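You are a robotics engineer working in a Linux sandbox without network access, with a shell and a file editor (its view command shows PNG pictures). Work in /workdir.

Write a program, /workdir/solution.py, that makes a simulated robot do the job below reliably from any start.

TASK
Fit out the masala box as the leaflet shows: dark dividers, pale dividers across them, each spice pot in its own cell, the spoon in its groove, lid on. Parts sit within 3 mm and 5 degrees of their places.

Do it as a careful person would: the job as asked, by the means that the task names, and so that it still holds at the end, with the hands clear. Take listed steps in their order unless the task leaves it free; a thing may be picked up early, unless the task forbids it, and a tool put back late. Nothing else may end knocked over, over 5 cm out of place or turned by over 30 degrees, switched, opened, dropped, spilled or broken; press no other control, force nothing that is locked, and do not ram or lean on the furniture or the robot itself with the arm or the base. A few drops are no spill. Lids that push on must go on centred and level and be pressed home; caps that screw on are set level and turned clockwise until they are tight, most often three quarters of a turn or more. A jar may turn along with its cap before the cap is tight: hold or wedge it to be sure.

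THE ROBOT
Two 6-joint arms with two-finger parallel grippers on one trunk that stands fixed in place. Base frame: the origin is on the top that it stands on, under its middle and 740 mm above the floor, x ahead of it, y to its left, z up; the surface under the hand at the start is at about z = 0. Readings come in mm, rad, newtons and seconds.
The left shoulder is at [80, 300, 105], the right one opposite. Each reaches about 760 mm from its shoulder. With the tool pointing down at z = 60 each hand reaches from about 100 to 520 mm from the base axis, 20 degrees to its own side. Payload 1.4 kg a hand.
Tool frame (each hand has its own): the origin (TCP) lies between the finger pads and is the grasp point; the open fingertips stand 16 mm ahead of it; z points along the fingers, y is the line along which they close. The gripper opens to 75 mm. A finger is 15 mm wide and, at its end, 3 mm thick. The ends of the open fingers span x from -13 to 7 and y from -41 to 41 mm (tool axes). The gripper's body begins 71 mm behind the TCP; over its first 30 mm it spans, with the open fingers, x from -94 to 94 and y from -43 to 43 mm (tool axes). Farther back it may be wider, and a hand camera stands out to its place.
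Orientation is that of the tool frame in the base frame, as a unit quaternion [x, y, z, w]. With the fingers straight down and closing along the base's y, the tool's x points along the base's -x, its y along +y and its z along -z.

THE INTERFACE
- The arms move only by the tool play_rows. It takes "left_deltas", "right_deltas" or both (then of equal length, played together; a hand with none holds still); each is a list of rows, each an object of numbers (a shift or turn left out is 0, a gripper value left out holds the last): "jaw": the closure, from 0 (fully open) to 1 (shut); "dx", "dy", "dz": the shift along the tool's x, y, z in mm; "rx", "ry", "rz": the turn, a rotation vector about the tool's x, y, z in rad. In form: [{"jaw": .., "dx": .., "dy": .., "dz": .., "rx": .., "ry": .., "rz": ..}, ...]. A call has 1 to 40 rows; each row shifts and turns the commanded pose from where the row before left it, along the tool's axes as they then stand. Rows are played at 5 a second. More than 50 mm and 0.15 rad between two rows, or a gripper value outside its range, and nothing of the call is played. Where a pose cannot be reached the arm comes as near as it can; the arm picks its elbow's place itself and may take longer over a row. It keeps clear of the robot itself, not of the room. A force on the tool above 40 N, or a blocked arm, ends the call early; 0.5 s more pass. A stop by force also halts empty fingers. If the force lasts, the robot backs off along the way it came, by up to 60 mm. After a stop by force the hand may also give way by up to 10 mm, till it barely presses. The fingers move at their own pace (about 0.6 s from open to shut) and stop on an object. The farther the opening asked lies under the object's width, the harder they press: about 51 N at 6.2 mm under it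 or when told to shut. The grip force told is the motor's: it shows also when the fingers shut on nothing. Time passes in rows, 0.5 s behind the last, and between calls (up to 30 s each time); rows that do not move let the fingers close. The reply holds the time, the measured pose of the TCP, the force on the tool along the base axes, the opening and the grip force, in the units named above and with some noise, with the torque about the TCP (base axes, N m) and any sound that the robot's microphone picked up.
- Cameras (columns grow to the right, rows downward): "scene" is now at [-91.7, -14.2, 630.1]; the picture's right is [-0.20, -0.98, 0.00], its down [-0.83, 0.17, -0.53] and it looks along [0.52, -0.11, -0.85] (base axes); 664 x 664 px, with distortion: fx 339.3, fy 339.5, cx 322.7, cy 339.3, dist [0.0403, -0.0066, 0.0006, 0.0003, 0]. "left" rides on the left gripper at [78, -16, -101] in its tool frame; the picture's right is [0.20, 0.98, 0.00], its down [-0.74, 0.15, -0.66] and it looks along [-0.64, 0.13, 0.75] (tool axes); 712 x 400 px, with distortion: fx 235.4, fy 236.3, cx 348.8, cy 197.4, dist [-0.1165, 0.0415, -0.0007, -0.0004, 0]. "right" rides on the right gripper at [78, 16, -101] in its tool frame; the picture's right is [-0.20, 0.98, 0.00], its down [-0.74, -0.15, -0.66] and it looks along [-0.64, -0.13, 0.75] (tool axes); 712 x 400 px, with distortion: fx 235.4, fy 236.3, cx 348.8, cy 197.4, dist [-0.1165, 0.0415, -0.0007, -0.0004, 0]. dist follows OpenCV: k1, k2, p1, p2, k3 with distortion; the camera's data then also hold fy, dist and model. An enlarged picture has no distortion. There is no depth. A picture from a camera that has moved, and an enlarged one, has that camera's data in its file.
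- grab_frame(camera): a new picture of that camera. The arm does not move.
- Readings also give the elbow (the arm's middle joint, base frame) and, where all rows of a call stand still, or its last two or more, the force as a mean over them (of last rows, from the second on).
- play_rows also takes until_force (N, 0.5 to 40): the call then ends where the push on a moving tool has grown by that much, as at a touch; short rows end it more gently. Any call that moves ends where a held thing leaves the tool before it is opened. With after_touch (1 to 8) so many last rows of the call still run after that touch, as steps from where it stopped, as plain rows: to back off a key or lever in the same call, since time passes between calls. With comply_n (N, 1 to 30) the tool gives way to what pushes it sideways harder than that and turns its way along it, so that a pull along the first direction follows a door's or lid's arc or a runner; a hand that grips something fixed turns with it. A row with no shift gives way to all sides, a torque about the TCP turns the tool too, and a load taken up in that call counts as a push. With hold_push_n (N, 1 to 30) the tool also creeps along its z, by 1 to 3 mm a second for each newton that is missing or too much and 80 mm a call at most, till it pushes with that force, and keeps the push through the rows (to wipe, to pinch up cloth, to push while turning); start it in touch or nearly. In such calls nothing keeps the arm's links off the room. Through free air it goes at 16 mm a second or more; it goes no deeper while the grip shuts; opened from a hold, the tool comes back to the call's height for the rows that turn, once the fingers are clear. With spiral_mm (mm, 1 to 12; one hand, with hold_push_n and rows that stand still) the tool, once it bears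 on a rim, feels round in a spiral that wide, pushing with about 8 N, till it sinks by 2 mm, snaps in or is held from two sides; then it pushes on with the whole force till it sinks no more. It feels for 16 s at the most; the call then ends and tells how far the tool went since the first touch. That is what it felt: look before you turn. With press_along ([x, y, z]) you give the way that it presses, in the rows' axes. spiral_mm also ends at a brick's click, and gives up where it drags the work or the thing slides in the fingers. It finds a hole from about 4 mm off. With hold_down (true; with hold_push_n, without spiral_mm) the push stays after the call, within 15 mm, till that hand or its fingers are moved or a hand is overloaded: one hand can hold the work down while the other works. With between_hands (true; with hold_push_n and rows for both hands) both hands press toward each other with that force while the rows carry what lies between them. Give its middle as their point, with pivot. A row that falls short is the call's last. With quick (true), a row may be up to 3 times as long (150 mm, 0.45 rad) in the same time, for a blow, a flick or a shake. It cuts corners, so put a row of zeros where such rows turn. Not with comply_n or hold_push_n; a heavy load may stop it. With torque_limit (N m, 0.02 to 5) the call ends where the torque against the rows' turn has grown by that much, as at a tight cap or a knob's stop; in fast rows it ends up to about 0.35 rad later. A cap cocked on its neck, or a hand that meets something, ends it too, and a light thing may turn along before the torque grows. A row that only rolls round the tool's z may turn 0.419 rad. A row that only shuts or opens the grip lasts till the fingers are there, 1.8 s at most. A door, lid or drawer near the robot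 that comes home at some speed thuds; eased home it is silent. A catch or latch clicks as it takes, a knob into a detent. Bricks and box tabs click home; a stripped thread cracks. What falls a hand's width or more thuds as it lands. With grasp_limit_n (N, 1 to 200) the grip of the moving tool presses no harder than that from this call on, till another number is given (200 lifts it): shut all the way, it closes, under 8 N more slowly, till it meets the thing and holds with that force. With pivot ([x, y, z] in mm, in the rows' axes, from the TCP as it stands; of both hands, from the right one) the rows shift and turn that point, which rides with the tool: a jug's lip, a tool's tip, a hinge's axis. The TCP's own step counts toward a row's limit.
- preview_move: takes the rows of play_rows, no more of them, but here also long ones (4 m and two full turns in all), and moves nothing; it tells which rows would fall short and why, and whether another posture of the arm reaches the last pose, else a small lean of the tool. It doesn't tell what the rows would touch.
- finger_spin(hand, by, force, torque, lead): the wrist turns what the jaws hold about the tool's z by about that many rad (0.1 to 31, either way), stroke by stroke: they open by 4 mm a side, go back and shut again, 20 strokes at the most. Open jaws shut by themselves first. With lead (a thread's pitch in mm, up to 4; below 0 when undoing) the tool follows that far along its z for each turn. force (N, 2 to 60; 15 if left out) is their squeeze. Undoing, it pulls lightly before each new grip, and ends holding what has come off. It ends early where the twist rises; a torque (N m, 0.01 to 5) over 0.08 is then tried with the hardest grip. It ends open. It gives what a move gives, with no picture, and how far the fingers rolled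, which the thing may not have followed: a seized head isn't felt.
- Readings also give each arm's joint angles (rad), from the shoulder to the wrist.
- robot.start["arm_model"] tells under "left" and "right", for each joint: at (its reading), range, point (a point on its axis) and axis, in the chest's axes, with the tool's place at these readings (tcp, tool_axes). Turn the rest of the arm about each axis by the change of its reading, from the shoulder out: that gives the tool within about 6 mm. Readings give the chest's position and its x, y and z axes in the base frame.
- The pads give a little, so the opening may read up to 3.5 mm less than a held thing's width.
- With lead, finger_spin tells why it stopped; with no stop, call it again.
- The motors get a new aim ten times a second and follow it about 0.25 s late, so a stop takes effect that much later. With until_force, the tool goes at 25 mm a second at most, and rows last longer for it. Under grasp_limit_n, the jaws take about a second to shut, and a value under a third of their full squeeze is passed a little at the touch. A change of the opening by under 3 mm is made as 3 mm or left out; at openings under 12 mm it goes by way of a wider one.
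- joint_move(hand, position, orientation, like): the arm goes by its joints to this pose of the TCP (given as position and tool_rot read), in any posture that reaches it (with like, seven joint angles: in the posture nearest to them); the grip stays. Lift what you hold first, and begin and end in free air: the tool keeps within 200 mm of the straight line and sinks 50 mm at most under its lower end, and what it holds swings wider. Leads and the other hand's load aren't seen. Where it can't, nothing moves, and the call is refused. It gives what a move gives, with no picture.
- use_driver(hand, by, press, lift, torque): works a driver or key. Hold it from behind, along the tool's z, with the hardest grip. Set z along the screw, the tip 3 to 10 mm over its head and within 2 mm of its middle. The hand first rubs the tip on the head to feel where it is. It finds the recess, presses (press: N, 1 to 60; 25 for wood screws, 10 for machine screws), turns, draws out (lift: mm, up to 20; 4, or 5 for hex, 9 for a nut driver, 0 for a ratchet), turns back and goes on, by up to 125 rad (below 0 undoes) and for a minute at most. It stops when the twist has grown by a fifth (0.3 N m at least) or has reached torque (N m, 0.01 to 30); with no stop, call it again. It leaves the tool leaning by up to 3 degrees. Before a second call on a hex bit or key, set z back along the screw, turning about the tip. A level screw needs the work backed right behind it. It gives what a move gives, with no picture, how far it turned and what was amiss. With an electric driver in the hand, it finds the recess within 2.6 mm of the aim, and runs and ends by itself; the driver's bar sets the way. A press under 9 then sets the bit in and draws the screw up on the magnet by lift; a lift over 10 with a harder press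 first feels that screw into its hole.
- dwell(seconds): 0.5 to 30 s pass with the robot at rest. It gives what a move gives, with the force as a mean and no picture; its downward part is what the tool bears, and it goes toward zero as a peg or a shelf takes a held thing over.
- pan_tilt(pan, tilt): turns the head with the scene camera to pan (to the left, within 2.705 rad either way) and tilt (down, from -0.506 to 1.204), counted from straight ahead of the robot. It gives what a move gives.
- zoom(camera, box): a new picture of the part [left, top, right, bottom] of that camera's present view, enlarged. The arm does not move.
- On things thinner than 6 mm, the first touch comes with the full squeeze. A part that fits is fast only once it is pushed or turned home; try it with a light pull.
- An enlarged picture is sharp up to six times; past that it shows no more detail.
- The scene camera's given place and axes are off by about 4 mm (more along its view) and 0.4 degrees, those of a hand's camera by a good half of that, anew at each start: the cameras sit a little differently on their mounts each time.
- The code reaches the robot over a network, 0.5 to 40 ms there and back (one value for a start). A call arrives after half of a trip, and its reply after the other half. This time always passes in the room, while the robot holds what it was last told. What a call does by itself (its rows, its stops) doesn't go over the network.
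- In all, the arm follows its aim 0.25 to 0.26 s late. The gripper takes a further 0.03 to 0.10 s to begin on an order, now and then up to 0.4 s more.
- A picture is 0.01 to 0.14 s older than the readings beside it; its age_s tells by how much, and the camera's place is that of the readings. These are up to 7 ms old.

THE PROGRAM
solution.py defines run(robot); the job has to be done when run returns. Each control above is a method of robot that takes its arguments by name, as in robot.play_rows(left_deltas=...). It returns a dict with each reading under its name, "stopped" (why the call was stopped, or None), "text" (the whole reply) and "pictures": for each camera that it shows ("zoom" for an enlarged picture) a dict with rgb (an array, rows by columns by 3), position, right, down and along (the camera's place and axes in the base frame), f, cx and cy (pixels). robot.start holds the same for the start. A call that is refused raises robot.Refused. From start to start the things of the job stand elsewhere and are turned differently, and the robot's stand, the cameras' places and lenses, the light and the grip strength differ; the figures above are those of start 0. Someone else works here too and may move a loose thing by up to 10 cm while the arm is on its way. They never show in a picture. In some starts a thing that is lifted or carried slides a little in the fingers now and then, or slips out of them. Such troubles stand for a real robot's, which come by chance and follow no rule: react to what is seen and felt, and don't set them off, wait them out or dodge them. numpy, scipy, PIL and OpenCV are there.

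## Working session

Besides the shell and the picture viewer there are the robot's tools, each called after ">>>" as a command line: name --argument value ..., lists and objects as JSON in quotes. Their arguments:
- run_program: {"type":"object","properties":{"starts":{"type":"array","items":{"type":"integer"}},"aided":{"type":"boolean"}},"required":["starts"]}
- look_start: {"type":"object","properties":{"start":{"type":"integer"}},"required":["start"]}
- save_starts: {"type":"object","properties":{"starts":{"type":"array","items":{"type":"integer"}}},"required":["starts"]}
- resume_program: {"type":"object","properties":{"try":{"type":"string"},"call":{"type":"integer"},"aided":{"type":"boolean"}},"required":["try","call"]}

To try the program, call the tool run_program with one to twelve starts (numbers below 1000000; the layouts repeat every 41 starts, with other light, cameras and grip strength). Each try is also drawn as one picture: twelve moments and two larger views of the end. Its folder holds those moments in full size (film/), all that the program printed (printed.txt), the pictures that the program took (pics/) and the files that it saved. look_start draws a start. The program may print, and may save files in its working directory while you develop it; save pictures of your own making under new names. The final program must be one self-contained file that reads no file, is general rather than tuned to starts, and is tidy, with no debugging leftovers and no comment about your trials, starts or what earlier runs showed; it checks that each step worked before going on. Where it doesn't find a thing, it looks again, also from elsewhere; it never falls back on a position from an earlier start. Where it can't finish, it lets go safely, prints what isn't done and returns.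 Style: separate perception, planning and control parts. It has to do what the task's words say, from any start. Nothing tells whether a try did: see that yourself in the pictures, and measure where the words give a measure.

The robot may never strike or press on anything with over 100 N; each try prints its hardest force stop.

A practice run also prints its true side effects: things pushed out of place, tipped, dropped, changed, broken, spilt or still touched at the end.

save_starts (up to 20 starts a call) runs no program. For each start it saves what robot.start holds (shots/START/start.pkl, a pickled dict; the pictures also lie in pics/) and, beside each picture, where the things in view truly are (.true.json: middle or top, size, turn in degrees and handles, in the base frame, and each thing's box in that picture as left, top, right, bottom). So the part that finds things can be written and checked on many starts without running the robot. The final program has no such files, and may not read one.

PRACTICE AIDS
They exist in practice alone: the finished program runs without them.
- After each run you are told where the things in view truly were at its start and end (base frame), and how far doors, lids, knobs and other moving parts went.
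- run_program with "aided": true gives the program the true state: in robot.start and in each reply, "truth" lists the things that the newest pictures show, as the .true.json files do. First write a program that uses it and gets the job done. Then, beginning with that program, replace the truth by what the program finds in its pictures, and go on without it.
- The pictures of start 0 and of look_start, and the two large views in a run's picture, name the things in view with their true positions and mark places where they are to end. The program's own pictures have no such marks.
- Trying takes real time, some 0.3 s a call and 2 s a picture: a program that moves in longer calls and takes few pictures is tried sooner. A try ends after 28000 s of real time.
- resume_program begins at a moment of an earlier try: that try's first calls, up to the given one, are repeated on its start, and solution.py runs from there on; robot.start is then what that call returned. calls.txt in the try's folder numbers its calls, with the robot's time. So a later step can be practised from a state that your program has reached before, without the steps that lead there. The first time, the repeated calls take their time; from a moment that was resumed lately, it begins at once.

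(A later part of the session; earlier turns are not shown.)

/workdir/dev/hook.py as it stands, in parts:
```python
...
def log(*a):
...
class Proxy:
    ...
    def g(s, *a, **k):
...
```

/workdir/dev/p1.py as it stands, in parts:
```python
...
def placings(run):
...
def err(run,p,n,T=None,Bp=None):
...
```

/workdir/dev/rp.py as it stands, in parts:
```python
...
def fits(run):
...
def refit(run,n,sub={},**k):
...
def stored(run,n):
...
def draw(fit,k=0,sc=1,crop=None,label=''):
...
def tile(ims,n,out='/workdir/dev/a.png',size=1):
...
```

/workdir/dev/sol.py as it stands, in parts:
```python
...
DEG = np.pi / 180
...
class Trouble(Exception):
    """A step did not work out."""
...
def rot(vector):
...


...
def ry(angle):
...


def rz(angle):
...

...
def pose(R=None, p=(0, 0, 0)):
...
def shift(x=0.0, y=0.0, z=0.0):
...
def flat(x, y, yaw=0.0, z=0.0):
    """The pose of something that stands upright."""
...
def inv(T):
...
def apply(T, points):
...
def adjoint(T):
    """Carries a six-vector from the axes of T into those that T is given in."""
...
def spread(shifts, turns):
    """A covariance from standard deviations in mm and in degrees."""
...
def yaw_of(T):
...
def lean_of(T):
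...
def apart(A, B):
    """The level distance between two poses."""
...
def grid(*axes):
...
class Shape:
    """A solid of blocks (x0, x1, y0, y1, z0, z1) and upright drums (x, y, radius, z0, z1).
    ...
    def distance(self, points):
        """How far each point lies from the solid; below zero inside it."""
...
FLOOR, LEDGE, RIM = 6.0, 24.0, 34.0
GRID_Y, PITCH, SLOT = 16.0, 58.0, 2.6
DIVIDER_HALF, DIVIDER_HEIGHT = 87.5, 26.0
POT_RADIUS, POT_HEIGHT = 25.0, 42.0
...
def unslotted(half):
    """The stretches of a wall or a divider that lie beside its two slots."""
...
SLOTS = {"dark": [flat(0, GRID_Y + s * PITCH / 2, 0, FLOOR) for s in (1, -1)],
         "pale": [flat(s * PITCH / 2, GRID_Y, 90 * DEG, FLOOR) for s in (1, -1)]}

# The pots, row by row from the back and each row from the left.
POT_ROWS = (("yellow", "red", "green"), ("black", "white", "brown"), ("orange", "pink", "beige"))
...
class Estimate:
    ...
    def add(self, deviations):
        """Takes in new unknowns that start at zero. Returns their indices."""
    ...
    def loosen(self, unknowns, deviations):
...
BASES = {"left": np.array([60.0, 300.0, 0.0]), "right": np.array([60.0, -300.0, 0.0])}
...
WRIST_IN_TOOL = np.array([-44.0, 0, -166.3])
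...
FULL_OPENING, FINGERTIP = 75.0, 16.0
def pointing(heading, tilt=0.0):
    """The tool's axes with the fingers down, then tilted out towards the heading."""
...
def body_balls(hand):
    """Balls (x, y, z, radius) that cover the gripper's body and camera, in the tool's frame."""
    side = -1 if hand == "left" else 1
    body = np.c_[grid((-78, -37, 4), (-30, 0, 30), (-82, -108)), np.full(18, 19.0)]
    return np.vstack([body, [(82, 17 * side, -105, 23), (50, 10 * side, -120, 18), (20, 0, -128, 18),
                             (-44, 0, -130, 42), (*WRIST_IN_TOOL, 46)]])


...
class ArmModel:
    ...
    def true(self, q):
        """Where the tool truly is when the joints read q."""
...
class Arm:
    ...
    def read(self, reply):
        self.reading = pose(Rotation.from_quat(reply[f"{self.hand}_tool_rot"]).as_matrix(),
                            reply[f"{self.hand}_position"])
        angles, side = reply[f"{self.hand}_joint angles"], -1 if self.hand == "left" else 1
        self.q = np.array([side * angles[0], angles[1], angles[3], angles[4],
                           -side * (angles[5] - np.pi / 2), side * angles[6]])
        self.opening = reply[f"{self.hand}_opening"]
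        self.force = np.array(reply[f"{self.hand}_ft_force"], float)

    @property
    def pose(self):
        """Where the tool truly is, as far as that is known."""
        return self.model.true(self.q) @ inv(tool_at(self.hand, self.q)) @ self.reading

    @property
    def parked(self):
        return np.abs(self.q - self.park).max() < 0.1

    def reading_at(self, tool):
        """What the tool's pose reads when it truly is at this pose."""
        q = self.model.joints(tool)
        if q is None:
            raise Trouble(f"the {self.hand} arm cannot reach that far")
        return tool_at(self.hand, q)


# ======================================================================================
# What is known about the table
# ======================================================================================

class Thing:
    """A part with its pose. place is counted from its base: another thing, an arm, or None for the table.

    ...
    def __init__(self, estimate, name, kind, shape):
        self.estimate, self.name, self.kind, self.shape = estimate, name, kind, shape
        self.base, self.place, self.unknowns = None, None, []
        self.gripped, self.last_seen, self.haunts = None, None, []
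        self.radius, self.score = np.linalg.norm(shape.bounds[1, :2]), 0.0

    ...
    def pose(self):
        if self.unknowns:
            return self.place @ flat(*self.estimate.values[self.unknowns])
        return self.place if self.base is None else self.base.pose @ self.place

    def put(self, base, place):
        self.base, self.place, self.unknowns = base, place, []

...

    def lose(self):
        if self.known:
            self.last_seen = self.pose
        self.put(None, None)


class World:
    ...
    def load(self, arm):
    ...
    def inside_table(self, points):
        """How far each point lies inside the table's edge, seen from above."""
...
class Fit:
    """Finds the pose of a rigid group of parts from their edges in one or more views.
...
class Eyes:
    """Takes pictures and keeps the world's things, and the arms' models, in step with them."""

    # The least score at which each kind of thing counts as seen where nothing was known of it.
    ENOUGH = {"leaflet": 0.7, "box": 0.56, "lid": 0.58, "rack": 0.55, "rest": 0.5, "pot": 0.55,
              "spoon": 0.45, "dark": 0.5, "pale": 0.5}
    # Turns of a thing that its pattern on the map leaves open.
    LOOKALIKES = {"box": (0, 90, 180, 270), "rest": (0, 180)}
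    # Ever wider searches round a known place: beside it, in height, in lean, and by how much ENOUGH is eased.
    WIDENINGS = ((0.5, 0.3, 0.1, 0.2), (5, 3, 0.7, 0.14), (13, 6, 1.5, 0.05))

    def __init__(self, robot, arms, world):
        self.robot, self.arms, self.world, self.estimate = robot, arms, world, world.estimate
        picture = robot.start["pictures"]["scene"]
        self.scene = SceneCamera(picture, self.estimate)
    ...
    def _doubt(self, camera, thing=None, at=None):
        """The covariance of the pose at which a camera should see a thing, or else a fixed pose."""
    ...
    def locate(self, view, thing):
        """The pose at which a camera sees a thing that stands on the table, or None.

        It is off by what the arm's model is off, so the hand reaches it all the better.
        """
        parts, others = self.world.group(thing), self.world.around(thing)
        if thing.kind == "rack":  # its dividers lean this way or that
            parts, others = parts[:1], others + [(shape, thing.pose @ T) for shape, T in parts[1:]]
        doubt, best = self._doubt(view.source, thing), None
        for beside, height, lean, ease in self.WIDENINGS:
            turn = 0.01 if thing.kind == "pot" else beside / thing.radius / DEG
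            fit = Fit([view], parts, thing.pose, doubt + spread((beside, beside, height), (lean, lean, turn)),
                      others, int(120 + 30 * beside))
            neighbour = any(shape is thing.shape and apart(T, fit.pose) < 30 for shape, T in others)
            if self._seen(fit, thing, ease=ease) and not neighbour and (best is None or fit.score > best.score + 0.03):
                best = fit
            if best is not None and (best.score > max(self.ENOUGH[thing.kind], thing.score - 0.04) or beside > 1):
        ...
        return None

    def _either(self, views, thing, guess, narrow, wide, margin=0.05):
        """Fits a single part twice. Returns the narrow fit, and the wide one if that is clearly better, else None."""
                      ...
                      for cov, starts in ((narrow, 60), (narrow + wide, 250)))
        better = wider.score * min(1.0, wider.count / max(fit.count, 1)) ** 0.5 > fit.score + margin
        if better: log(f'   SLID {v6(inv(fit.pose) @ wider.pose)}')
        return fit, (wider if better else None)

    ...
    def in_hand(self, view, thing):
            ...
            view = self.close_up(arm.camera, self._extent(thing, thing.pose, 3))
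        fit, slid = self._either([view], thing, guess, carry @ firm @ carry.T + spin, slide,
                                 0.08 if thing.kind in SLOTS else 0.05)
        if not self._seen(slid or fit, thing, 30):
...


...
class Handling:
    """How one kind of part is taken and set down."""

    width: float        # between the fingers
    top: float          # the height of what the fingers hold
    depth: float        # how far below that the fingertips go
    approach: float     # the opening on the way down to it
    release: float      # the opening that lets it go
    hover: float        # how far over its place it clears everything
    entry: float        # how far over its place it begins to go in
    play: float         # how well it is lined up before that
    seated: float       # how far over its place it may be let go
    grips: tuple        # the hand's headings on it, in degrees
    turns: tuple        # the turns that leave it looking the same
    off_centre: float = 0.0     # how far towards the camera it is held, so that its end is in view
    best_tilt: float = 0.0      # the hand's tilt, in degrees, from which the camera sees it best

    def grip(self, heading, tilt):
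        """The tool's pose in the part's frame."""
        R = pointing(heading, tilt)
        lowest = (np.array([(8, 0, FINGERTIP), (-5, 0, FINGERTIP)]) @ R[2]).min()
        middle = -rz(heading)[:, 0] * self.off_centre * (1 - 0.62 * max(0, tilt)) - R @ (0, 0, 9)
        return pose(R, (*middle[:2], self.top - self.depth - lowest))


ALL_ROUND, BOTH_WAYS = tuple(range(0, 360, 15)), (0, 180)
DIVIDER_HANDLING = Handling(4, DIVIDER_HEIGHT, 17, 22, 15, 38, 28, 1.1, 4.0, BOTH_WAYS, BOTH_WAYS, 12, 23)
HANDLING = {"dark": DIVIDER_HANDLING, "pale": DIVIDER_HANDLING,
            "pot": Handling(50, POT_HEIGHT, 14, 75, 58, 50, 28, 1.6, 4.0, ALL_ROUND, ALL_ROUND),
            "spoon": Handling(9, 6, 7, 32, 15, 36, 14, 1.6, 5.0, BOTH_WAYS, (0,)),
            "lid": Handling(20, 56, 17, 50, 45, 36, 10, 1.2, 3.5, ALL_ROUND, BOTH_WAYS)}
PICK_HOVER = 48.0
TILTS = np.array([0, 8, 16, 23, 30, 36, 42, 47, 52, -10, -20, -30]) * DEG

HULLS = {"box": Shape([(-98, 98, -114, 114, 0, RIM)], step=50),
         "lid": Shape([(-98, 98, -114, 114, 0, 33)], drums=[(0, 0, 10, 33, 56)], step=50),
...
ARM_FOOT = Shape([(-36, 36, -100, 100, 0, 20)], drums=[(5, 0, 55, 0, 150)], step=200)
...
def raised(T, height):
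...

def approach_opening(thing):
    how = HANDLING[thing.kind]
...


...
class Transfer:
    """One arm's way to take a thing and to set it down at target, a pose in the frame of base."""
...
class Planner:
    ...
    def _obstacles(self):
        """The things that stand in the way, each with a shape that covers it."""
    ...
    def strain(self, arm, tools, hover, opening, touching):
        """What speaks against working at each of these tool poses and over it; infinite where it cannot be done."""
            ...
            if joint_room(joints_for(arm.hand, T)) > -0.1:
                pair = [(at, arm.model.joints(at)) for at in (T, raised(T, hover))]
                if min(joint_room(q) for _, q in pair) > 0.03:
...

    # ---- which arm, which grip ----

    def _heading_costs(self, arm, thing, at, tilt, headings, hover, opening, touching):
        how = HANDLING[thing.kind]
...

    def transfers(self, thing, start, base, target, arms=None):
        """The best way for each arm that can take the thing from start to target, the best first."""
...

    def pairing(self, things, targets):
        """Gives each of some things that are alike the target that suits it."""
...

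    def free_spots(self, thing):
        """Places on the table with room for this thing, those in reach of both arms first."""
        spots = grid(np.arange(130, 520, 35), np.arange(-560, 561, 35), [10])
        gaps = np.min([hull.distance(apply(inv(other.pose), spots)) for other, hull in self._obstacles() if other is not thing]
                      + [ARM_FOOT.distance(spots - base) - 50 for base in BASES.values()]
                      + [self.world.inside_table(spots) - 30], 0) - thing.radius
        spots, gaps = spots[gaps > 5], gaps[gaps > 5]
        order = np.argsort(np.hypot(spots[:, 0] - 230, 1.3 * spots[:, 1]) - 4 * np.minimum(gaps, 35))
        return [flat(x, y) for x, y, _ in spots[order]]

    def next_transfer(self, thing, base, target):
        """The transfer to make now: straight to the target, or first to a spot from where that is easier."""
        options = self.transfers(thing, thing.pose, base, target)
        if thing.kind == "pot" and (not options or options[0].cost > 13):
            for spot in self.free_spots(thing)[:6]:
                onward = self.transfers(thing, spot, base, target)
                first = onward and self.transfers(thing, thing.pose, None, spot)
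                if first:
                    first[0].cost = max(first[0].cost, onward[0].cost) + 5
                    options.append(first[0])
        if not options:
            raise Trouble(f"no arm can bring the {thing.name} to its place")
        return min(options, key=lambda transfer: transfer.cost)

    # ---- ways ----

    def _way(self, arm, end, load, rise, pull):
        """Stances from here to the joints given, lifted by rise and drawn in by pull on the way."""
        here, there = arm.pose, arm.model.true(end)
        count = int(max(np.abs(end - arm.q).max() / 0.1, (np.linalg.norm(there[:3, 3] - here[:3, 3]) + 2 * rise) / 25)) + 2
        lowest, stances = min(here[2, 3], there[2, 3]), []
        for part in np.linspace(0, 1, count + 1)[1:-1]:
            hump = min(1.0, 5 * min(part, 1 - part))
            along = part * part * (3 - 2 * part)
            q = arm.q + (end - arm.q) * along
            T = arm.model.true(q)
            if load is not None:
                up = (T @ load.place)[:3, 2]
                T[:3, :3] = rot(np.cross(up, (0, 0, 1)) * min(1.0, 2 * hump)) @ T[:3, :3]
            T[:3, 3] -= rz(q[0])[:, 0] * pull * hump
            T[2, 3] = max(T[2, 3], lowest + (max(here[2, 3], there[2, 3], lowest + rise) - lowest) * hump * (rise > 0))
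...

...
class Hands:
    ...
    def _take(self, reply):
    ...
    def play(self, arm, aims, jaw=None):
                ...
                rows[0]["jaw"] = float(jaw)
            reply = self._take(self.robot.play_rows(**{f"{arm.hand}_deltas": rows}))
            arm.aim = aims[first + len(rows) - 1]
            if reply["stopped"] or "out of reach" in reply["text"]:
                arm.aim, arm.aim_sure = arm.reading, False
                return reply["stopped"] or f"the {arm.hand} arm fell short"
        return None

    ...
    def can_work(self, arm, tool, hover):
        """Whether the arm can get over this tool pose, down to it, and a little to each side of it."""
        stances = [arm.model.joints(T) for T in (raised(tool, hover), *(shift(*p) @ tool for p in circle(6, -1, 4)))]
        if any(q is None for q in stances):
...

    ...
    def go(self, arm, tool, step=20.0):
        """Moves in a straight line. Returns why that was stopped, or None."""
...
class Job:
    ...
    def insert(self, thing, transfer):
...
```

```bash
cd /workdir/dev; cat > a5.py <<'E'
from p1 import *
np.set_printoptions(precision=2)
P=sum((placings(r) for r in sorted(glob.glob('/workdir/runs/021*'))),[]);X=[];Y=[];Fi=[];G={}
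for p in P:
    run=p['run'];F=fits(run);n=p['insp'][0];f=F[n];c=min(p['boxes'],key=lambda c:abs(c-f['call']));nb=p['boxes'][c];b=F[nb]
    b['pose']=refit(run,nb,guess=b['pose']).pose
    e,fin=err(run,p,n)
    if e is None: continue
    cam=f['views'][0][1][:3,3];w=f['pose'][:3,3]-cam;a=np.arctan2(w[1],w[0])-yaw_of(b['pose']);H=rz(a)
    eb=H@e;el=np.arctan2(-w[2]-21,np.hypot(*w[:2]));k=1/np.tan(el)
    X+=[[1,0,H[0,0],H[0,1],H[0,0]*(k-1)],[0,1,H[1,0],H[1,1],H[1,0]*(k-1)]];Y+=[eb[0],eb[1]];G.setdefault(run[-2:],[]).append(np.r_[eb[:2],(H@fin)[:2],a/DEG%360,k])
X,Y=np.array(X),np.array(Y);c=np.linalg.lstsq(X,Y,rcond=None)[0];print('box x, box y, away, side, away*(cot-1)',c,'+-',np.sqrt(np.diag(np.linalg.inv(X.T@X)))*(Y-X@c).std(),Y.std(),(Y-X@c).std())
for k,v in G.items(): print(k,len(v),np.mean(v,0),np.std(v,0))
for s in range(0,40,5):
    t=[t for t in json.load(open(f'../shots/{s}/pics/000_scene.true.json'))['things'] if t['name']=='wooden masala box'];print(t[0] if s==0 else t[0]['size'],end=' ')
E
python3 a5.py
```

```text
box x, box y, away, side, away*(cot-1) [-0.27  0.48  0.65  0.09  0.61] +- [0.06 0.07 0.1  0.06 0.23] 0.7929411199607924 0.5407108823827254
16 9 [ -0.23   0.41   0.43  -0.61 117.02   0.71] [ 0.61  0.61  1.03  1.28 69.72  0.27]
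17 9 [ -0.47   0.63   0.94  -0.71 121.55   0.57] [ 0.44  0.45  1.08  0.96 98.7   0.22]
18 10 [ -0.49   0.07   0.89   0.08 171.81   0.61] [  0.56   0.68   0.85   0.88 110.69   0.19]
19 10 [ -0.07   0.75   0.15  -0.41 135.15   0.69] [  0.42   0.34   0.97   0.73 100.63   0.2 ]
20 9 [ -0.46   0.76   0.73  -0.76 103.46   0.78] [ 0.61  0.58  1.19  1.07 82.39  0.22]
22 9 [-0.65  1.41  0.84 -1.52 94.93  0.94] [ 0.5   0.3   0.62  0.8  36.6   0.28]
23 9 [ -0.27   1.05   0.34  -0.81 118.31   0.81] [ 0.6   0.5   0.6   0.69 88.38  0.3 ]
24 9 [  0.2    1.01  -0.35  -1.   131.27   0.63] [  0.29   0.56   0.91   1.04 110.05   0.12]
25 9 [ -0.02   1.14   0.13  -1.22 136.19   0.63] [  0.75   0.57   1.18   0.68 110.64   0.25]
26 9 [ -0.39   0.62   0.79  -0.67 101.1    0.72] [ 0.4   0.46  0.5   0.85 84.19  0.16]
27 9 [  0.28   0.8    0.18  -0.91 105.1    0.69] [ 0.55  0.32  0.55  1.04 91.38  0.28]
{'name': 'wooden masala box', 'centre': [369.0, -158.0, 17.0], 'size': [196.0, 228.0, 34.0], 'yaw': -91.0, 'tilt': 0, 'foot_top_z': [0.0, 34.0], 'box': [292, 260, 400, 358]} [196.0, 228.0, 34.0] [196.0, 228.0, 34.0] [196.0, 228.0, 34.0] [196.0, 228.0, 34.0] [196.0, 228.0, 34.0] [196.0, 228.0, 34.0] [196.0, 228.0, 34.0] 
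```

```bash
cd /workdir/dev; cat > a6.py <<'E'
from rp import *
np.set_printoptions(precision=2)
R={}
for run in sorted(glob.glob('/workdir/runs/018*')+glob.glob('/workdir/runs/021*')+glob.glob('/workdir/runs/016*')):
    B=[f for f in fits(run).values() if f['name'].startswith('BOX') and f['truth']]
    if not B: continue
    seen=set()
    for f in B[len(B)//2::5]:
        tb=[t for t in f['truth'] if t['name']=='wooden masala box']
        if not tb: continue
        for t in f['truth']:
            if t['name'] in('dark divider','pale divider','glazed masala box lid'):
                p=rz(tb[0]['yaw']*DEG).T@(np.array(t['centre'])-tb[0]['centre'])
                k=(tuple(t['centre']),tuple(tb[0]['centre']))
                if np.hypot(*p[:2])<50 and (abs(p[2]-2)<1.5 or 'lid' in t['name'] and abs(p[2]-35)<2) and k not in seen: seen.add(k);R.setdefault((t['name'],int(np.sign(p[0] if 'pale' in t['name'] else p[1]-16))),[]).append(p)
for k,v in R.items(): print(k,len(v),np.mean(v,0),np.std(v,0))
E
python3 a6.py; ls ../start0 ../start0/pics; python3 -c "
import json;d=json.load(open('/workdir/shots/0/pics/000_scene.true.json'));print([k for k in d]);print({k:v for k,v in d.items() if k!='things'});print([ (t['name'],t['size']) for t in d['things']][:24])"
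```

```text
('dark divider', 1) 71 [ 0.15 44.86  2.  ] [0.58 0.55 0.  ]
('pale divider', 1) 69 [29.14 15.95  2.  ] [0.55 0.61 0.  ]
('dark divider', -1) 72 [  0.1 -13.2   2. ] [0.49 0.52 0.  ]
('pale divider', -1) 73 [-28.73  15.83   2.  ] [0.49 0.56 0.  ]
('glazed masala box lid', -1) 29 [-0.01 -0.3  35.17] [0.63 0.61 0.46]
../start0:
pics

../start0/pics:
000_left.json
000_left.png
000_right.json
000_right.png
000_scene.json
000_scene.png
['time_s', 'things']
{'time_s': 0.0}
[('wooden masala box', [196.0, 228.0, 34.0]), ('dark divider', [175.0, 4.0, 26.0]), ('pale divider', [175.0, 4.0, 26.0]), ('dark divider', [175.0, 4.0, 26.0]), ('pale divider', [175.0, 4.0, 26.0]), ('yellow turmeric pot', [50.0, 50.0, 42.0]), ('red chilli pot', [50.0, 50.0, 42.0]), ('green cardamom pot', [50.0, 50.0, 42.0]), ('black mustard pot', [50.0, 50.0, 42.0]), ('white salt pot', [50.0, 50.0, 42.0]), ('brown cumin pot', [50.0, 50.0, 42.0]), ('orange mace pot', [50.0, 50.0, 42.0]), ('pink rose petal pot', [50.0, 50.0, 42.0]), ('beige sesame pot', [50.0, 50.0, 42.0]), ('little wooden spice spoon', [112.0, 22.0, 7.0]), ('glazed masala box lid', [196.0, 228.0, 56.0])]
```

```bash
cd /workdir/dev; cat > a7.py <<'E'
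from rp import *
from multiprocessing import Pool
np.set_printoptions(precision=2)
KEY={'POT':('pot',21),'DARK':('dark divider',13),'PALE':('pale divider',13),'SPOON':('spice spoon',3.5),'LID':('lid',28)}
def one(run,redo='--refit' in sys.argv):
    F=fits(run);o=[];fl=list(F.values());state={};st=None
    for l in open(run+'/log.txt'):
        if l.startswith('>> ') and not l.startswith('>> park'): st=l.split()[1]
        elif l.startswith('   fit'): state[int(l.split()[0][3:])]=st
    for i,f in enumerate(fl[1:-2],1):
        s=state[f['n']]
        if f['name'] in KEY and f['starts']<=120 and s in('insert','inspect','review') and f['truth'] and f['score']>0.4:
            if s=='insert': b=next((g for g in fl[i+1:i+4] if g['name'].startswith('BOX')),None)
            else: b=next((g for g in fl[:i][::-1] if g['name'].startswith('BOX')),None)
            if b is None: continue
            tb=[t for t in b['truth'] if t['name']=='wooden masala box'];nm,h=KEY[f['name']]
            if not tb: continue
            Bp=refit(run,b['n'],guess=b['pose']).pose if redo and s!='review' else b['pose']
            P=b['views'][0][1]@inv(f['views'][0][1])@f['pose'];Rb=rz(yaw_of(Bp));rel=apply(inv(Bp)@P,(0,0,h))
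            tp=[Rb.T@(np.array(t['centre'])-tb[0]['centre']+(0,0,17)) for t in f['truth'] if nm in t['name']]
            if not tp: continue
            true=min(tp,key=lambda t:np.linalg.norm(t-rel));e=rel-true
            if np.linalg.norm(e)>5 or rel[2]-h>45: continue
            w=apply(P,(0,0,h))-b['views'][0][1][:3,3]
            o.append((f['name'],s,e,np.arctan2(w[1],w[0])-yaw_of(Bp),np.hypot(*w[:2])/-w[2],run,f['n']))
    return o
if __name__=='__main__':
    with Pool(2) as P: R=sum(P.map(one,sorted(sum((glob.glob(f'/workdir/runs/{a}*') for a in sys.argv[1:] if a[0]!='-'),[]))),[])
    pickle.dump(R,open('a7.pkl','wb'))
    for nm in KEY:
        for s in('insert','inspect','review'):
            r=[x for x in R if x[:2]==(nm,s)]
            if len(r)<5: continue
            E=np.array([x[2] for x in r]);Hh=np.array([rz(x[3]).T@x[2] for x in r]);k=np.array([x[4] for x in r])
            print(f'{nm:5} {s:7} n={len(r):3} box',E.mean(0),E.std(0),'cam',Hh.mean(0)[:2],Hh.std(0)[:2],'cot %.2f'%k.mean(),end='')
            if nm=='POT' and s!='review':
                X=np.vstack([np.c_[np.eye(2),rz(x[3])[:2,0],rz(x[3])[:2,0]*x[4]] for x in r]);Y=E[:,:2].ravel()
                for cols in([0,1,2,3],[0,1,3],[3]):
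                    c=np.linalg.lstsq(X[:,cols],Y,rcond=None)[0];print('\n     ',cols,c,'%.2f'%(Y-X[:,cols]@c).std(),end='')
            print()
E
time OMP_NUM_THREADS=1 python3 a7.py 021 --refit
```

```text
POT   insert  n=470 box [-0.2   0.78 -0.02] [0.67 0.62 0.44] cam [0.71 0.28] [0.71 0.63] cot 1.10
      [0, 1, 2, 3] [-0.3   0.5   0.27  0.21] 0.58
      [0, 1, 3] [-0.3   0.5   0.41] 0.58
      [3] [0.59] 0.69
POT   inspect n=101 box [-0.23  0.78 -0.35] [0.61 0.62 0.27] cam [0.68 0.32] [0.66 0.65] cot 0.71
      [0, 1, 2, 3] [-0.32  0.49  0.05  0.6 ] 0.54
      [0, 1, 3] [-0.32  0.49  0.67] 0.54
      [3] [0.98] 0.66
POT   review  n=120 box [-0.31  0.73 -0.06] [0.57 0.6  0.57] cam [0.72 0.34] [0.62 0.55] cot 0.86
DARK  insert  n=147 box [ 0.47 -0.02 -0.38] [0.65 0.44 0.89] cam [ 0.54 -0.06] [0.6  0.43] cot 1.84
DARK  inspect n= 23 box [-0.01 -0.32 -0.42] [0.34 0.42 0.14] cam [-0.05 -0.37] [0.35 0.37] cot 1.12
DARK  review  n= 23 box [-0.06  0.06  0.02] [0.31 0.34 0.09] cam [0.06 0.07] [0.32 0.32] cot 0.83
PALE  insert  n=159 box [-0.09  0.42 -0.2 ] [0.5  0.52 0.64] cam [0.44 0.06] [0.53 0.48] cot 1.72
PALE  inspect n= 22 box [ 0.13  0.06 -0.16] [0.59 0.61 0.09] cam [ 0.06 -0.13] [0.62 0.58] cot 1.11
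PALE  review  n= 22 box [-0.28  0.05 -0.01] [0.57 0.43 0.1 ] cam [0.1  0.27] [0.44 0.57] cot 0.84
SPOON insert  n= 86 box [-0.64 -0.09  1.14] [1.52 0.43 1.02] cam [-0.72 -0.01] [1.49 0.41] cot 0.84
SPOON inspect n= 20 box [ 0.38  0.22 -0.77] [0.91 0.46 0.25] cam [ 0.62 -0.13] [0.77 0.49] cot 0.60
SPOON review  n= 13 box [ 0.12  0.37 -0.44] [0.66 0.62 0.42] cam [ 0.26 -0.21] [0.64 0.66] cot 0.68
LID   insert  n= 58 box [-0.12  0.81  0.75] [0.8  0.63 0.35] cam [ 0.27 -0.37] [0.86 0.87] cot 1.01
LID   inspect n= 12 box [-0.12  1.    0.07] [0.82 0.86 0.23] cam [ 0.8  -0.56] [1.06 0.6 ] cot 0.68
real	1m21.270s
user	2m23.588s
sys	0m8.739s
```

```bash
cd /workdir/dev; cat > a8.py <<'E'
from rp import *
R=[x for x in pickle.load(open('a7.pkl','rb')) if x[0]=='SPOON' and x[1]=='insert']
G={}
for x in R: G.setdefault((x[5],round(x[3]/DEG/30)),[]).append(x)
ims=[]
for k,v in G.items():
    x=v[-1];f=fits(x[5])[x[6]];g=inv(f['guess'])@f['pose']
    print(k[0][-2:],k[1]*30,len(v),'err',np.mean([y[2] for y in v],0),'moved',g[:3,3],'sc %.2f'%f['score'],f['count'])
    if len(ims)<6 and len(v)>3: ims.append(draw(stored(x[5],x[6]),crop=(520,398),label=k[0][-2:]))
tile(ims,3)
E
python3 a8.py
```

```text
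17 0 5 err [-2.3 -0.5  2.2] moved [ 1.4  0.2 -0.6] sc 0.60 111
17 180 3 err [-0.5 -0.1  0.4] moved [-0.7  0.2  1.1] sc 0.56 190
18 0 6 err [ 0.9 -0.2  0.3] moved [0.7 0.5 0.1] sc 0.66 106
19 180 3 err [0.8 0.3 0.5] moved [-0.1  0.4  0.9] sc 0.60 183
20 0 4 err [-2.   0.1  3. ] moved [-0.4  0.2 -1.3] sc 0.55 111
20 180 5 err [-0.  -0.3  0.1] moved [-0.6  0.3  0.4] sc 0.58 187
22 180 10 err [ 0.  -0.1  1.3] moved [0.2 0.3 0. ] sc 0.61 186
23 180 3 err [ 0.7 -0.1  0.7] moved [-0.6  0.4 -0.2] sc 0.61 182
24 180 11 err [-0.2  0.3  0.1] moved [-1.   0.4  0.5] sc 0.64 179
24 0 13 err [-3.1 -0.3  1.8] moved [-0.5  0.2 -0.8] sc 0.59 128
25 0 10 err [0.8 0.  1. ] moved [ 0.3  0.1 -0.9] sc 0.57 112
26 0 5 err [-2.1 -0.3  2.5] moved [ 0.2  0.2 -1.6] sc 0.51 113
27 0 5 err [-0.2  0.2  1.4] moved [-0.1  0.   0.1] sc 0.65 107
27 180 3 err [ 0.7 -0.6  0.4] moved [-0.8  0.2 -0.3] sc 0.55 184
```

View /workdir/dev/a.png

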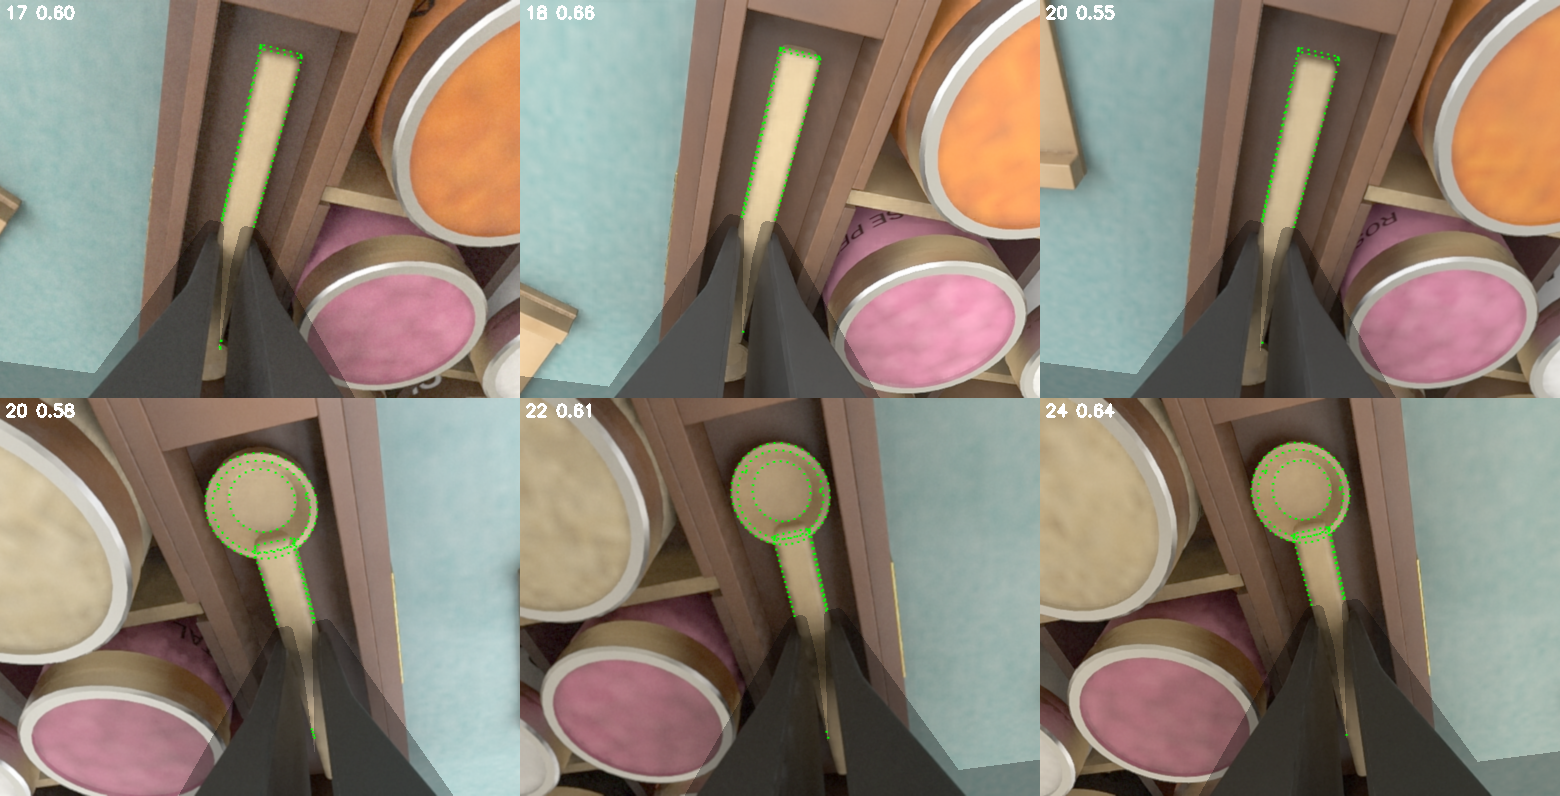

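```bash
cd /workdir/dev; cat > a9.py <<'E'
from rp import *
np.set_printoptions(precision=2)
R=pickle.load(open('a7.pkl','rb'))
def div(half,up):
    whole, notched = ((0, 13), (13, 26)) if up else ((13, 26), (0, 13))
    return Shape([(-half, half, -2, 2, *whole)]+ [(a, b, -2, 2, *notched) for a, b in unslotted(half)], step=2.0, fewest=7)
for nm in('DARK','PALE'):
  r=[x for x in R if x[:2]==(nm,'insert')][::2]
  for half in(87.5,87.1,86.8):
    S=div(half,nm=='DARK');E=[]
    for x in r:
        f=fits(x[5])[x[6]];ft=refit(x[5],x[6],{nm:S});d=apply(ft.pose,(0,0,13))-apply(f['pose'],(0,0,13));w=f['pose'][:3,3]-f['views'][0][1][:3,3]
        E.append(np.r_[rz(x[3]).T@x[2]+rz(np.arctan2(w[1],w[0])).T@d,ft.score])
    print(nm,half,np.mean(E,0),np.std(E,0))
E
python3 a9.py; grep -h "HELD" ../runs/021*/log.txt ../runs/018*/log.txt ../runs/019*/log.txt ../runs/020*/log.txt | awk '{print $2,$3}' | sort | uniq -c; grep -c "SLID" ../runs/021*/log.txt | tr '\n' ' '; for s in 18 25; do  sed -n '/checkpoint call [0-9]* pale/,/checkpoint call [0-9]* yellow/p' ../runs/021_start$s/log.txt | grep "sink\|>> take" | sed 's/  */ /g' | cut -c1-110| head -16; done
```

```text
DARK 87.5 [ 0.5  -0.13 -0.39  0.79] [0.58 0.46 0.98 0.05]
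DARK 87.1 [ 0.22 -0.1  -0.41  0.78] [0.6  0.45 0.96 0.05]
DARK 86.8 [ 0.02 -0.08 -0.48  0.78] [0.63 0.45 0.95 0.05]
PALE 87.5 [ 0.4   0.06 -0.2   0.86] [0.57 0.48 0.65 0.05]
PALE 87.1 [ 0.11  0.09 -0.27  0.86] [0.58 0.49 0.65 0.05]
PALE 86.8 [-0.1   0.12 -0.33  0.85] [0.61 0.5  0.67 0.05]
     23 beige pot
     26 black pot
     15 brown pot
    240 dark divider
     27 green pot
     21 lid moved
     24 orange pot
     21 pale divider
     18 pink pot
     23 red pot
      8 spoon moved
     27 white pot
     19 yellow pot
../runs/021_start16/log.txt:5 ../runs/021_start17/log.txt:9 ../runs/021_start18/log.txt:3 ../runs/021_start19/log.txt:1 ../runs/021_start20/log.txt:6 ../runs/021_start21/log.txt:0 ../runs/021_start22/log.txt:4 ../runs/021_start23/log.txt:4 ../runs/021_start24/log.txt:11 ../runs/021_start25/log.txt:5 ../runs/021_start26/log.txt:3 ../runs/021_start27/log.txt:7 >> take pale divider [left tilt 23 cost 0.4]
 sink to 21: over 28.1 limit 26 off [ 0.8 -1.4 27.6 -0.2 -0.3 -0. ] F [ 1.7 -0.2 5.9]
 sink to 21: over 29.9 limit 26 off [ 0.8 -2.1 28.5 -0.8 -0.9 -0.5] F [ 3.8 -4. 6. ]
 sink to 21: over 30.6 limit 26 off [ 0.7 -1.7 28.9 -1.2 -1.1 -0.2] F [1.4 0.1 7.3]
 sink to 21: over 23.5 limit 26 off [ 1.5 -0.1 23.4 0.3 -0. -0.2] F [0.3 0.3 0.3]
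 sink to -3: over 0.6 limit 4.0 off [ 0.5 0.1 -0.1 -0. -0.5 -0. ] F [-0.5 -0.1 1. ]
>> take pale divider [left tilt 23 cost 0.3]
 sink to 21: over 28.7 limit 26 off [ 5.3 -2.2 26.7 -0.3 -1.3 -0.2] F [ 0.2 -0.1 2.9]
 sink to 21: over 30.7 limit 26 off [ 5. -2. 27.2 -0.7 -2.3 0.2] F [ 3.2 -1.1 4.5]
 sink to 21: over 32.5 limit 26 off [ 3.6 -1.7 27.5 -1.2 -3.3 -0.1] F [ 1.8 -1.5 3.5]
 sink to 21: over 28.7 limit 26 off [ 3.1 -2.6 27.8 -0.3 -0.6 -0.2] F [ 1.1 -1.1 2.7]
 sink to 21: over 28.9 limit 26 off [ 3.5 -1.9 26.7 -0.6 -1.4 -0.2] F [ 0.8 -1. 2.3]
 sink to 21: over 29.2 limit 26 off [ 3.1 -1.4 26.6 -1.3 -1.6 0.3] F [ 2.2 -1.4 3.1]
 sink to 21: over 27.8 limit 26 off [ 1. -0.3 27.6 0. -0.1 0.1] F [ 0.1 -0.9 3.6]
 sink to 21: over 27.5 limit 26 off [ 0.9 -0.2 26.4 0.2 -0.8 -0. ] F [-1.6 0.8 1.4]
 sink to 21: over 17.8 limit 26 off [-0.5 0.4 17.7 0.4 0. 0.1] F [ 2.3 -1.7 0.5]
>> take pale divider [left tilt 23 cost 0.6]
 sink to 21: over 28.6 limit 26 off [ 1.1 -1.4 28. -0.3 -0.4 -0. ] F [ 2.5 -0.5 5.7]
 sink to 21: over 28.8 limit 26 off [ 4. -2.3 27.2 -0.6 -1. -0.3] F [-2.1 -0.8 1.2]
 sink to 21: over 29.1 limit 26 off [ 4.5 -1.8 26.6 -1. -1.6 0.2] F [ 1.9 -0.2 4.1]
 sink to 21: over 28.7 limit 26 off [ 3.6 -2.7 27.3 -0.2 -0.9 -0.3] F [1.2 0.5 2.1]
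 sink to 21: over 28.8 limit 26 off [ 2.9 -1.7 26.4 -0.4 -1.6 -0.4] F [-2.9 1.2 0.3]
 sink to 21: over 26.5 limit 26 off [ 0.4 0.6 24. -0.3 -1.6 0.1] F [0.1 0. 1.9]
 sink to 21: over 28.7 limit 26 off [ 6.2 -2.6 27.1 -0.4 -1. -0.1] F [ 0.7 -0.4 2.9]
 sink to 21: over 29.2 limit 26 off [ 4.9 -2.2 26.7 -0.9 -1.7 -0.2] F [-0.6 -0.2 1.7]
 sink to 21: over 29.0 limit 26 off [ 2.4 1. 25.1 -0.7 -2.5 0.1] F [ 1.7 -1.2 5. ]
 sink to 21: over 26.9 limit 26 off [ 0.3 -0.3 25.7 -0. -0.8 0. ] F [-0.3 0.1 0.8]
 sink to 21: over 22.8 limit 26 off [ 0.7 0.6 21.2 -0.2 -1. 0.1] F [0.1 0.3 0.1]
 sink to -3: over 0.7 limit 4.0 off [-0. 0.6 0.5 0.1 -0.1 0. ] F [-0.5 1.2 1.1]
>> take pale divider [left tilt 23 cost 0.4]
 sink to 21: over 28.5 limit 26 off [ 0.4 -1.6 28.1 -0.2 -0.2 -0. ] F [ 1.6 -0.8 6.1]
 sink to 21: over 27.7 limit 26 off [ 0.5 -1. 27.3 -0.2 0.3 0.4] F [3.5 0.2 7.1]
```

```bash
cd /workdir/dev; cat > ed.py <<'E'
import glob
def sub(part,a,b,n=1):
    p=glob.glob(f'/workdir/dev/s/{part}*')[0];t=open(p).read()
    assert t.count(a)==n,(t.count(a),a)
    open(p,'w').write(t.replace(a,b))
def span(part,a,z,b):
    "replace from a up to (not including) z"
    p=glob.glob(f'/workdir/dev/s/{part}*')[0];t=open(p).read()
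    assert t.count(a)==1,(t.count(a),a)
    i=t.index(a);j=len(t) if z is None else t.index(z,i)
    open(p,'w').write(t[:i]+b+t[j:])
E
cat > e1.py <<'E'
from ed import *
sub('20','DIVIDER_HALF, DIVIDER_HEIGHT = 87.5, 26.0','DIVIDER_HALF, DIVIDER_HEIGHT = 87.0, 26.0')
span('20','# The pots, row by row',None,'''# The tall parts show this far from where they are, seen against the box's edges from its front.
LOOK_OFF = shift(-0.3, 0.8)

# The pots, row by row from the back and each row from the left.
POT_ROWS = (("yellow", "red", "green"), ("black", "white", "brown"), ("orange", "pink", "beige"))
CELLS = {colour: shift((column - 1) * PITCH, GRID_Y + (1 - row) * PITCH, FLOOR) @ LOOK_OFF
         for row, colours in enumerate(POT_ROWS) for column, colour in enumerate(colours)}
GROOVE = shift(0, -90.5, 20)
LID_ON = shift(0, 0, LEDGE) @ LOOK_OFF

# How a thing rests on the table: upright, or, for a pot, on its side with its top towards x.
UPRIGHT, ON_ITS_SIDE = np.eye(4), pose(ry(90 * DEG), (-POT_HEIGHT / 2, 0, POT_RADIUS))
''')
sub('30','''    return np.vstack([body, [(82, 17 * side, -105, 23), (50, 10 * side, -120, 18), (20, 0, -128, 18),
                             (-44, 0, -130, 42), (*WRIST_IN_TOOL, 46)]])''','''    cube = grid(*[(-7.5, 7.5)] * 3) @ (rz(-0.2 * side) @ ry(-41 * DEG)).T * (1, -1, 1) * (1, -1, 1) + (82, 17 * side, -105)
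    return np.vstack([body, np.c_[cube, np.full(8, 9.0)],
                      [(50, 10 * side, -120, 18), (20, 0, -128, 18), (-44, 0, -130, 42), (*WRIST_IN_TOOL, 46)]])''')
sub('30','@ (rz(-0.2 * side) @ ry(-41 * DEG)).T * (1, -1, 1) * (1, -1, 1) +','@ (rz(0.2 * side) @ ry(-41 * DEG)).T +')
# world
sub('35','''        self.base, self.place, self.unknowns = None, None, []
''','''        self.base, self.place, self.unknowns, self.lie = None, None, [], UPRIGHT
''')
sub('35','''            return self.place @ flat(*self.estimate.values[self.unknowns])
''','''            return self.place @ flat(*self.estimate.values[self.unknowns]) @ self.lie
''')
span('35','    def put(self, base','    def lose','''    @property
    def fallen(self):
        return lean_of(self.lie) > 0

    @property
    def round(self):
        """Whether it looks the same however it is turned on the table."""
        return self.kind == "pot" and not self.fallen

    def put(self, base, place):
        self.base, self.place, self.unknowns, self.lie = base, place, [], UPRIGHT

    def stand(self, place, doubt, lie=UPRIGHT):
        """Has it rest on the table, within about this distance of the place."""
        self.put(None, place)
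        self.unknowns, self.lie = self.estimate.add(np.zeros(3)), lie
        self.nudged(doubt)

    def nudged(self, by):
        if self.unknowns:
            self.estimate.loosen(self.unknowns, (by, by, 0 if self.round else by / self.radius))

''')
# eyes
sub('50','''        doubt, best = self._doubt(view.source, thing), None
        for beside, height, lean, ease in self.WIDENINGS:
            turn = 0.01 if thing.kind == "pot" else beside / thing.radius / DEG
            fit = Fit([view], parts, thing.pose, doubt + spread((beside, beside, height), (lean, lean, turn)),
                      others, int(120 + 30 * beside))
''','''        doubt, carry, best = self._doubt(view.source, thing), adjoint(inv(thing.lie)), None
        for beside, height, lean, ease in self.WIDENINGS:
            turn = 0.01 if thing.round else beside / thing.radius / DEG
            wider = carry @ spread((beside, beside, height), (lean, lean, turn)) @ carry.T
            fit = Fit([view], parts, thing.pose, doubt + wider, others, int(120 + 30 * beside))
''')
sub('50','''def _either(self, views, thing, guess, narrow, wide, margin=0.05):''','''def _either(self, views, thing, guess, narrow, wide):''')
sub('50','''fit.score + margin
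''','''fit.score + self.CLEARLY[thing.kind]
''')
sub('50','''carry @ firm @ carry.T + spin, slide,
                                 0.08 if thing.kind in SLOTS else 0.05)''','''carry @ firm @ carry.T + spin, slide)''')
sub('50','''    # Turns of a thing that its pattern''','''    # By how much a fit has to be better before a part counts as having left the pose that it should have.
    CLEARLY = {"lid": 0.06, "pot": 0.05, "spoon": 0.13, "dark": 0.08, "pale": 0.08}
    # Turns of a thing that its pattern''')
# planning
span('60','''    width: float ''','''HULLS = ''','''    width: float        # between the fingers
    top: float          # the height of what the fingers hold
    holds: tuple        # pairs, the best first: how far towards the camera it is held, and how far below that top
    approach: float     # the opening on the way down to it
    release: float      # the opening that lets it go
    hover: float        # how far over its place it clears everything
    entry: float        # how far over its place it begins to go in
    play: float         # how well it is lined up before that
    seated: float       # how far over its place it may be let go
    grips: tuple        # the hand's headings on it, in degrees
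    turns: tuple        # the turns that leave it looking the same
    best_tilt: float = 0.0      # the hand's tilt, in degrees, from which the camera sees it best

    def grip(self, hold, heading, tilt):
        """The tool's pose in the part's frame."""
        R, (off_centre, depth) = pointing(heading, tilt), hold
        lowest = (np.array([(8, 0, FINGERTIP), (-5, 0, FINGERTIP)]) @ R[2]).min()
        middle = -rz(heading)[:, 0] * max(0, off_centre - 7.4 * max(0, tilt)) - R @ (0, 0, 9)
        return pose(R, (*middle[:2], self.top - depth - lowest))


ALL_ROUND, BOTH_WAYS = tuple(range(0, 360, 15)), (0, 180)
HANDLING = {
    "dark": Handling(4, DIVIDER_HEIGHT, ((12, 17), (40, 14), (64, 14)), 22, 15, 38, 28, 1.1, 4.0, BOTH_WAYS, BOTH_WAYS, 23),
    "pale": Handling(4, DIVIDER_HEIGHT, ((12, 17), (62, 14)), 22, 15, 38, 28, 1.1, 4.0, BOTH_WAYS, BOTH_WAYS, 23),
    "pot": Handling(50, POT_HEIGHT, ((0, 14),), 75, 58, 50, 28, 1.6, 4.0, ALL_ROUND, ALL_ROUND),
    "spoon": Handling(9, 6, ((0, 6.5),), 32, 15, 36, 14, 1.6, 5.0, BOTH_WAYS, (0,)),
    "lid": Handling(20, 56, ((0, 17),), 50, 45, 36, 10, 1.2, 3.5, ALL_ROUND, BOTH_WAYS)}
PICK_HOVER = 48.0
TILTS = np.array([0, 8, 16, 23, 30, 36, 42, 47, 52, 56, 60, -10, -20, -30]) * DEG

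''')
sub('60','''def approach_opening''','''def over(tool, height):
    """The tool's pose at this height over another. A hand that is stretched out flat also draws back."""
    outward = tool[:2, 2]
    flatness = np.clip(7 * (np.hypot(*outward) - 0.7), 0, 1)
    return shift(*-outward * height * flatness, height) @ tool


def approach_opening''')
sub('60','for at in (T, raised(T, hover))]','for at in (T, over(T, hover))]')
span('60','''    def _heading_costs''','''    def pairing''','''    def transfers(self, thing, start, base, target):
        """The best way for each arm that can take the thing from start to target, the best first."""
        how, best = HANDLING[thing.kind], {}
        goal = target if base is None else base.pose @ target
        for arm, hold, tilt in itertools.product(self.arms.values(), how.holds, TILTS):
            awkward = (0.1 * abs(tilt / DEG - how.best_tilt) * (3 if how.best_tilt else 1) + (tilt < 0)
                       + (0.1 * max(0, abs(tilt) / DEG - 25)) ** 2 + 0.16 * (hold[0] - how.holds[0][0]))
            if arm in best and best[arm].cost < awkward:
                continue
            grips = {heading: how.grip(hold, heading * DEG, tilt) for heading in how.grips}
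            picks = dict(zip(grips, self._pick_costs(arm, thing, [start @ grip for grip in grips.values()])))
            if min(picks.values()) == np.inf:
                continue
            places = dict(zip(grips, self._place_costs(arm, thing, base, [goal @ grip for grip in grips.values()])))
            cost, heading, turn = min((awkward + picks[h] + places[(h + turn) % 360], h, turn)
                                      for h in how.grips for turn in how.turns)
            if cost < (best[arm].cost if arm in best else np.inf):
                best[arm] = Transfer(cost, arm, grips[heading], base, target @ flat(0, 0, turn * DEG))
        return sorted(best.values(), key=lambda transfer: transfer.cost)

''')
sub('60','''    # ---- which arm, which grip ----
''','''    def _pick_costs(self, arm, thing, tools):
        return self.strain(arm, tools, PICK_HOVER, approach_opening(thing), (thing, thing.base))

    def _place_costs(self, arm, thing, base, tools):
        how = HANDLING[thing.kind]
        return self.strain(arm, tools, how.hover + 10, how.release, (thing, base))

    # ---- which arm, which grip ----
''')
span('60','''    def free_spots''','''    # ---- ways ----''','''    def free_spots(self, thing):
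        """Places on the table with room for this thing, well apart, those in reach of both arms first."""
        spots = grid(np.arange(100, 660, 20), np.arange(-700, 701, 20), [10])
        gaps = np.min([hull.distance(apply(inv(other.pose), spots)) for other, hull in self._obstacles() if other is not thing]
                      + [ARM_FOOT.distance(spots - base) - 50 for base in BASES.values()]
                      + [self.world.inside_table(spots) - 30], 0) - thing.radius
        spots, gaps, chosen = spots[gaps > 5, :2], gaps[gaps > 5], []
        for spot in spots[np.argsort(np.hypot(spots[:, 0] - 230, 1.3 * spots[:, 1]) - 4 * np.minimum(gaps, 35))]:
            if all(np.hypot(*(spot - other)) > 55 for other in chosen):
                chosen.append(spot)
        return [flat(*spot) for spot in chosen]

    def _relays(self, thing, base, target):
        """Transfers to spots on the table from where the thing can go on to its target."""
        for spot in self.free_spots(thing):
            first = apart(spot, thing.pose) > 60 and self.transfers(thing, thing.pose, None, spot)
            onward = first and self.transfers(thing, spot, base, target)
            if onward:
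                first[0].cost = max(first[0].cost, onward[0].cost) + 5
                yield first[0]

    def landings(self, arm, thing, grip, lean=UPRIGHT):
        """Transfers of a thing in this grip to spots on the table, where it arrives with this lean."""
        for spot in self.free_spots(thing):
            targets = [spot @ flat(0, 0, turn * DEG) @ lean for turn in ALL_ROUND]
            costs = self._place_costs(arm, thing, None, [target @ grip for target in targets])
            if costs.min() < np.inf:
                yield Transfer(costs.min(), arm, grip, None, targets[costs.argmin()])

    def _rightings(self, pot):
        """Transfers that turn a fallen pot so far that it comes to stand when it is let go."""
        middle, top = apply(pot.pose, (0, 0, POT_HEIGHT / 2)), pot.pose[:3, 2]
        for arm, side, slant in itertools.product(self.arms.values(), (1, -1), (40, 30, 15, 0)):
            R = pointing(np.arctan2(side * top[1], side * top[0]), -side * slant * DEG)
            tool = pose(R, middle - R @ (0, 0, 7))
            pick = self._pick_costs(arm, pot, [tool])[0]
            short = max(0, 90 - slant - (55 if side > 0 else 40)) * DEG
            if pick < np.inf and short < 36 * DEG:
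                lean = pose(rot(np.cross(top, (0, 0, np.pi / 2 - short))) @ pot.pose[:3, :3], (0, 0, POT_RADIUS * np.sin(short)))
                for transfer in itertools.islice(self.landings(arm, pot, inv(pot.pose) @ tool, lean), 4):
                    transfer.cost += pick + 15 * short
                    yield transfer

    def next_transfer(self, thing, base, target):
        """The transfer to make now: straight to the target, or first to a spot from where that is easier."""
        if thing.fallen:
            options = list(self._rightings(thing))
        else:
            options = self.transfers(thing, thing.pose, base, target)
            if thing.kind in ("pot", "lid") and (not options or options[0].cost > 13):
                options += itertools.islice(self._relays(thing, base, target), 5)
        if not options:
            raise Trouble(f"no arm can bring the {thing.name} to its place")
        return min(options, key=lambda transfer: transfer.cost)

''')
sub('60','''        lowest, stances = min(here[2, 3], there[2, 3]), []
''','''        lowest, stances = min(here[2, 3], there[2, 3]), []
        level = load is not None and max(lean_of(T @ load.place) for T in (here, there)) < 15 * DEG
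''')
sub('60','''            if load is not None:
                up =''','''            if level:
                up =''')
sub('70','for T in (raised(tool, hover), *','for T in (over(tool, hover), *')
sub('70','''            reply = self._take(self.robot.play_rows(**{f"{arm.hand}_deltas": rows}))
''','''            try:
                reply = self._take(self.robot.play_rows(**{f"{arm.hand}_deltas": rows}))
            except self.robot.Refused as refusal:
                return str(refusal)
''')
E
python3 e1.py; python3 - <<'E'
import numpy as np,sys
sys.path.insert(0,'/workdir/dev')
from sol import rz,ry,DEG
for side in(-1,1): print(side,(rz(0.2*side)@ry(-41*DEG)).T.round(2).tolist())
E
```

```text
-1 [[0.74, -0.15, 0.66], [0.2, 0.98, 0.0], [-0.64, 0.13, 0.75]]
1 [[0.74, 0.15, 0.66], [-0.2, 0.98, 0.0], [-0.64, -0.13, 0.75]]
```

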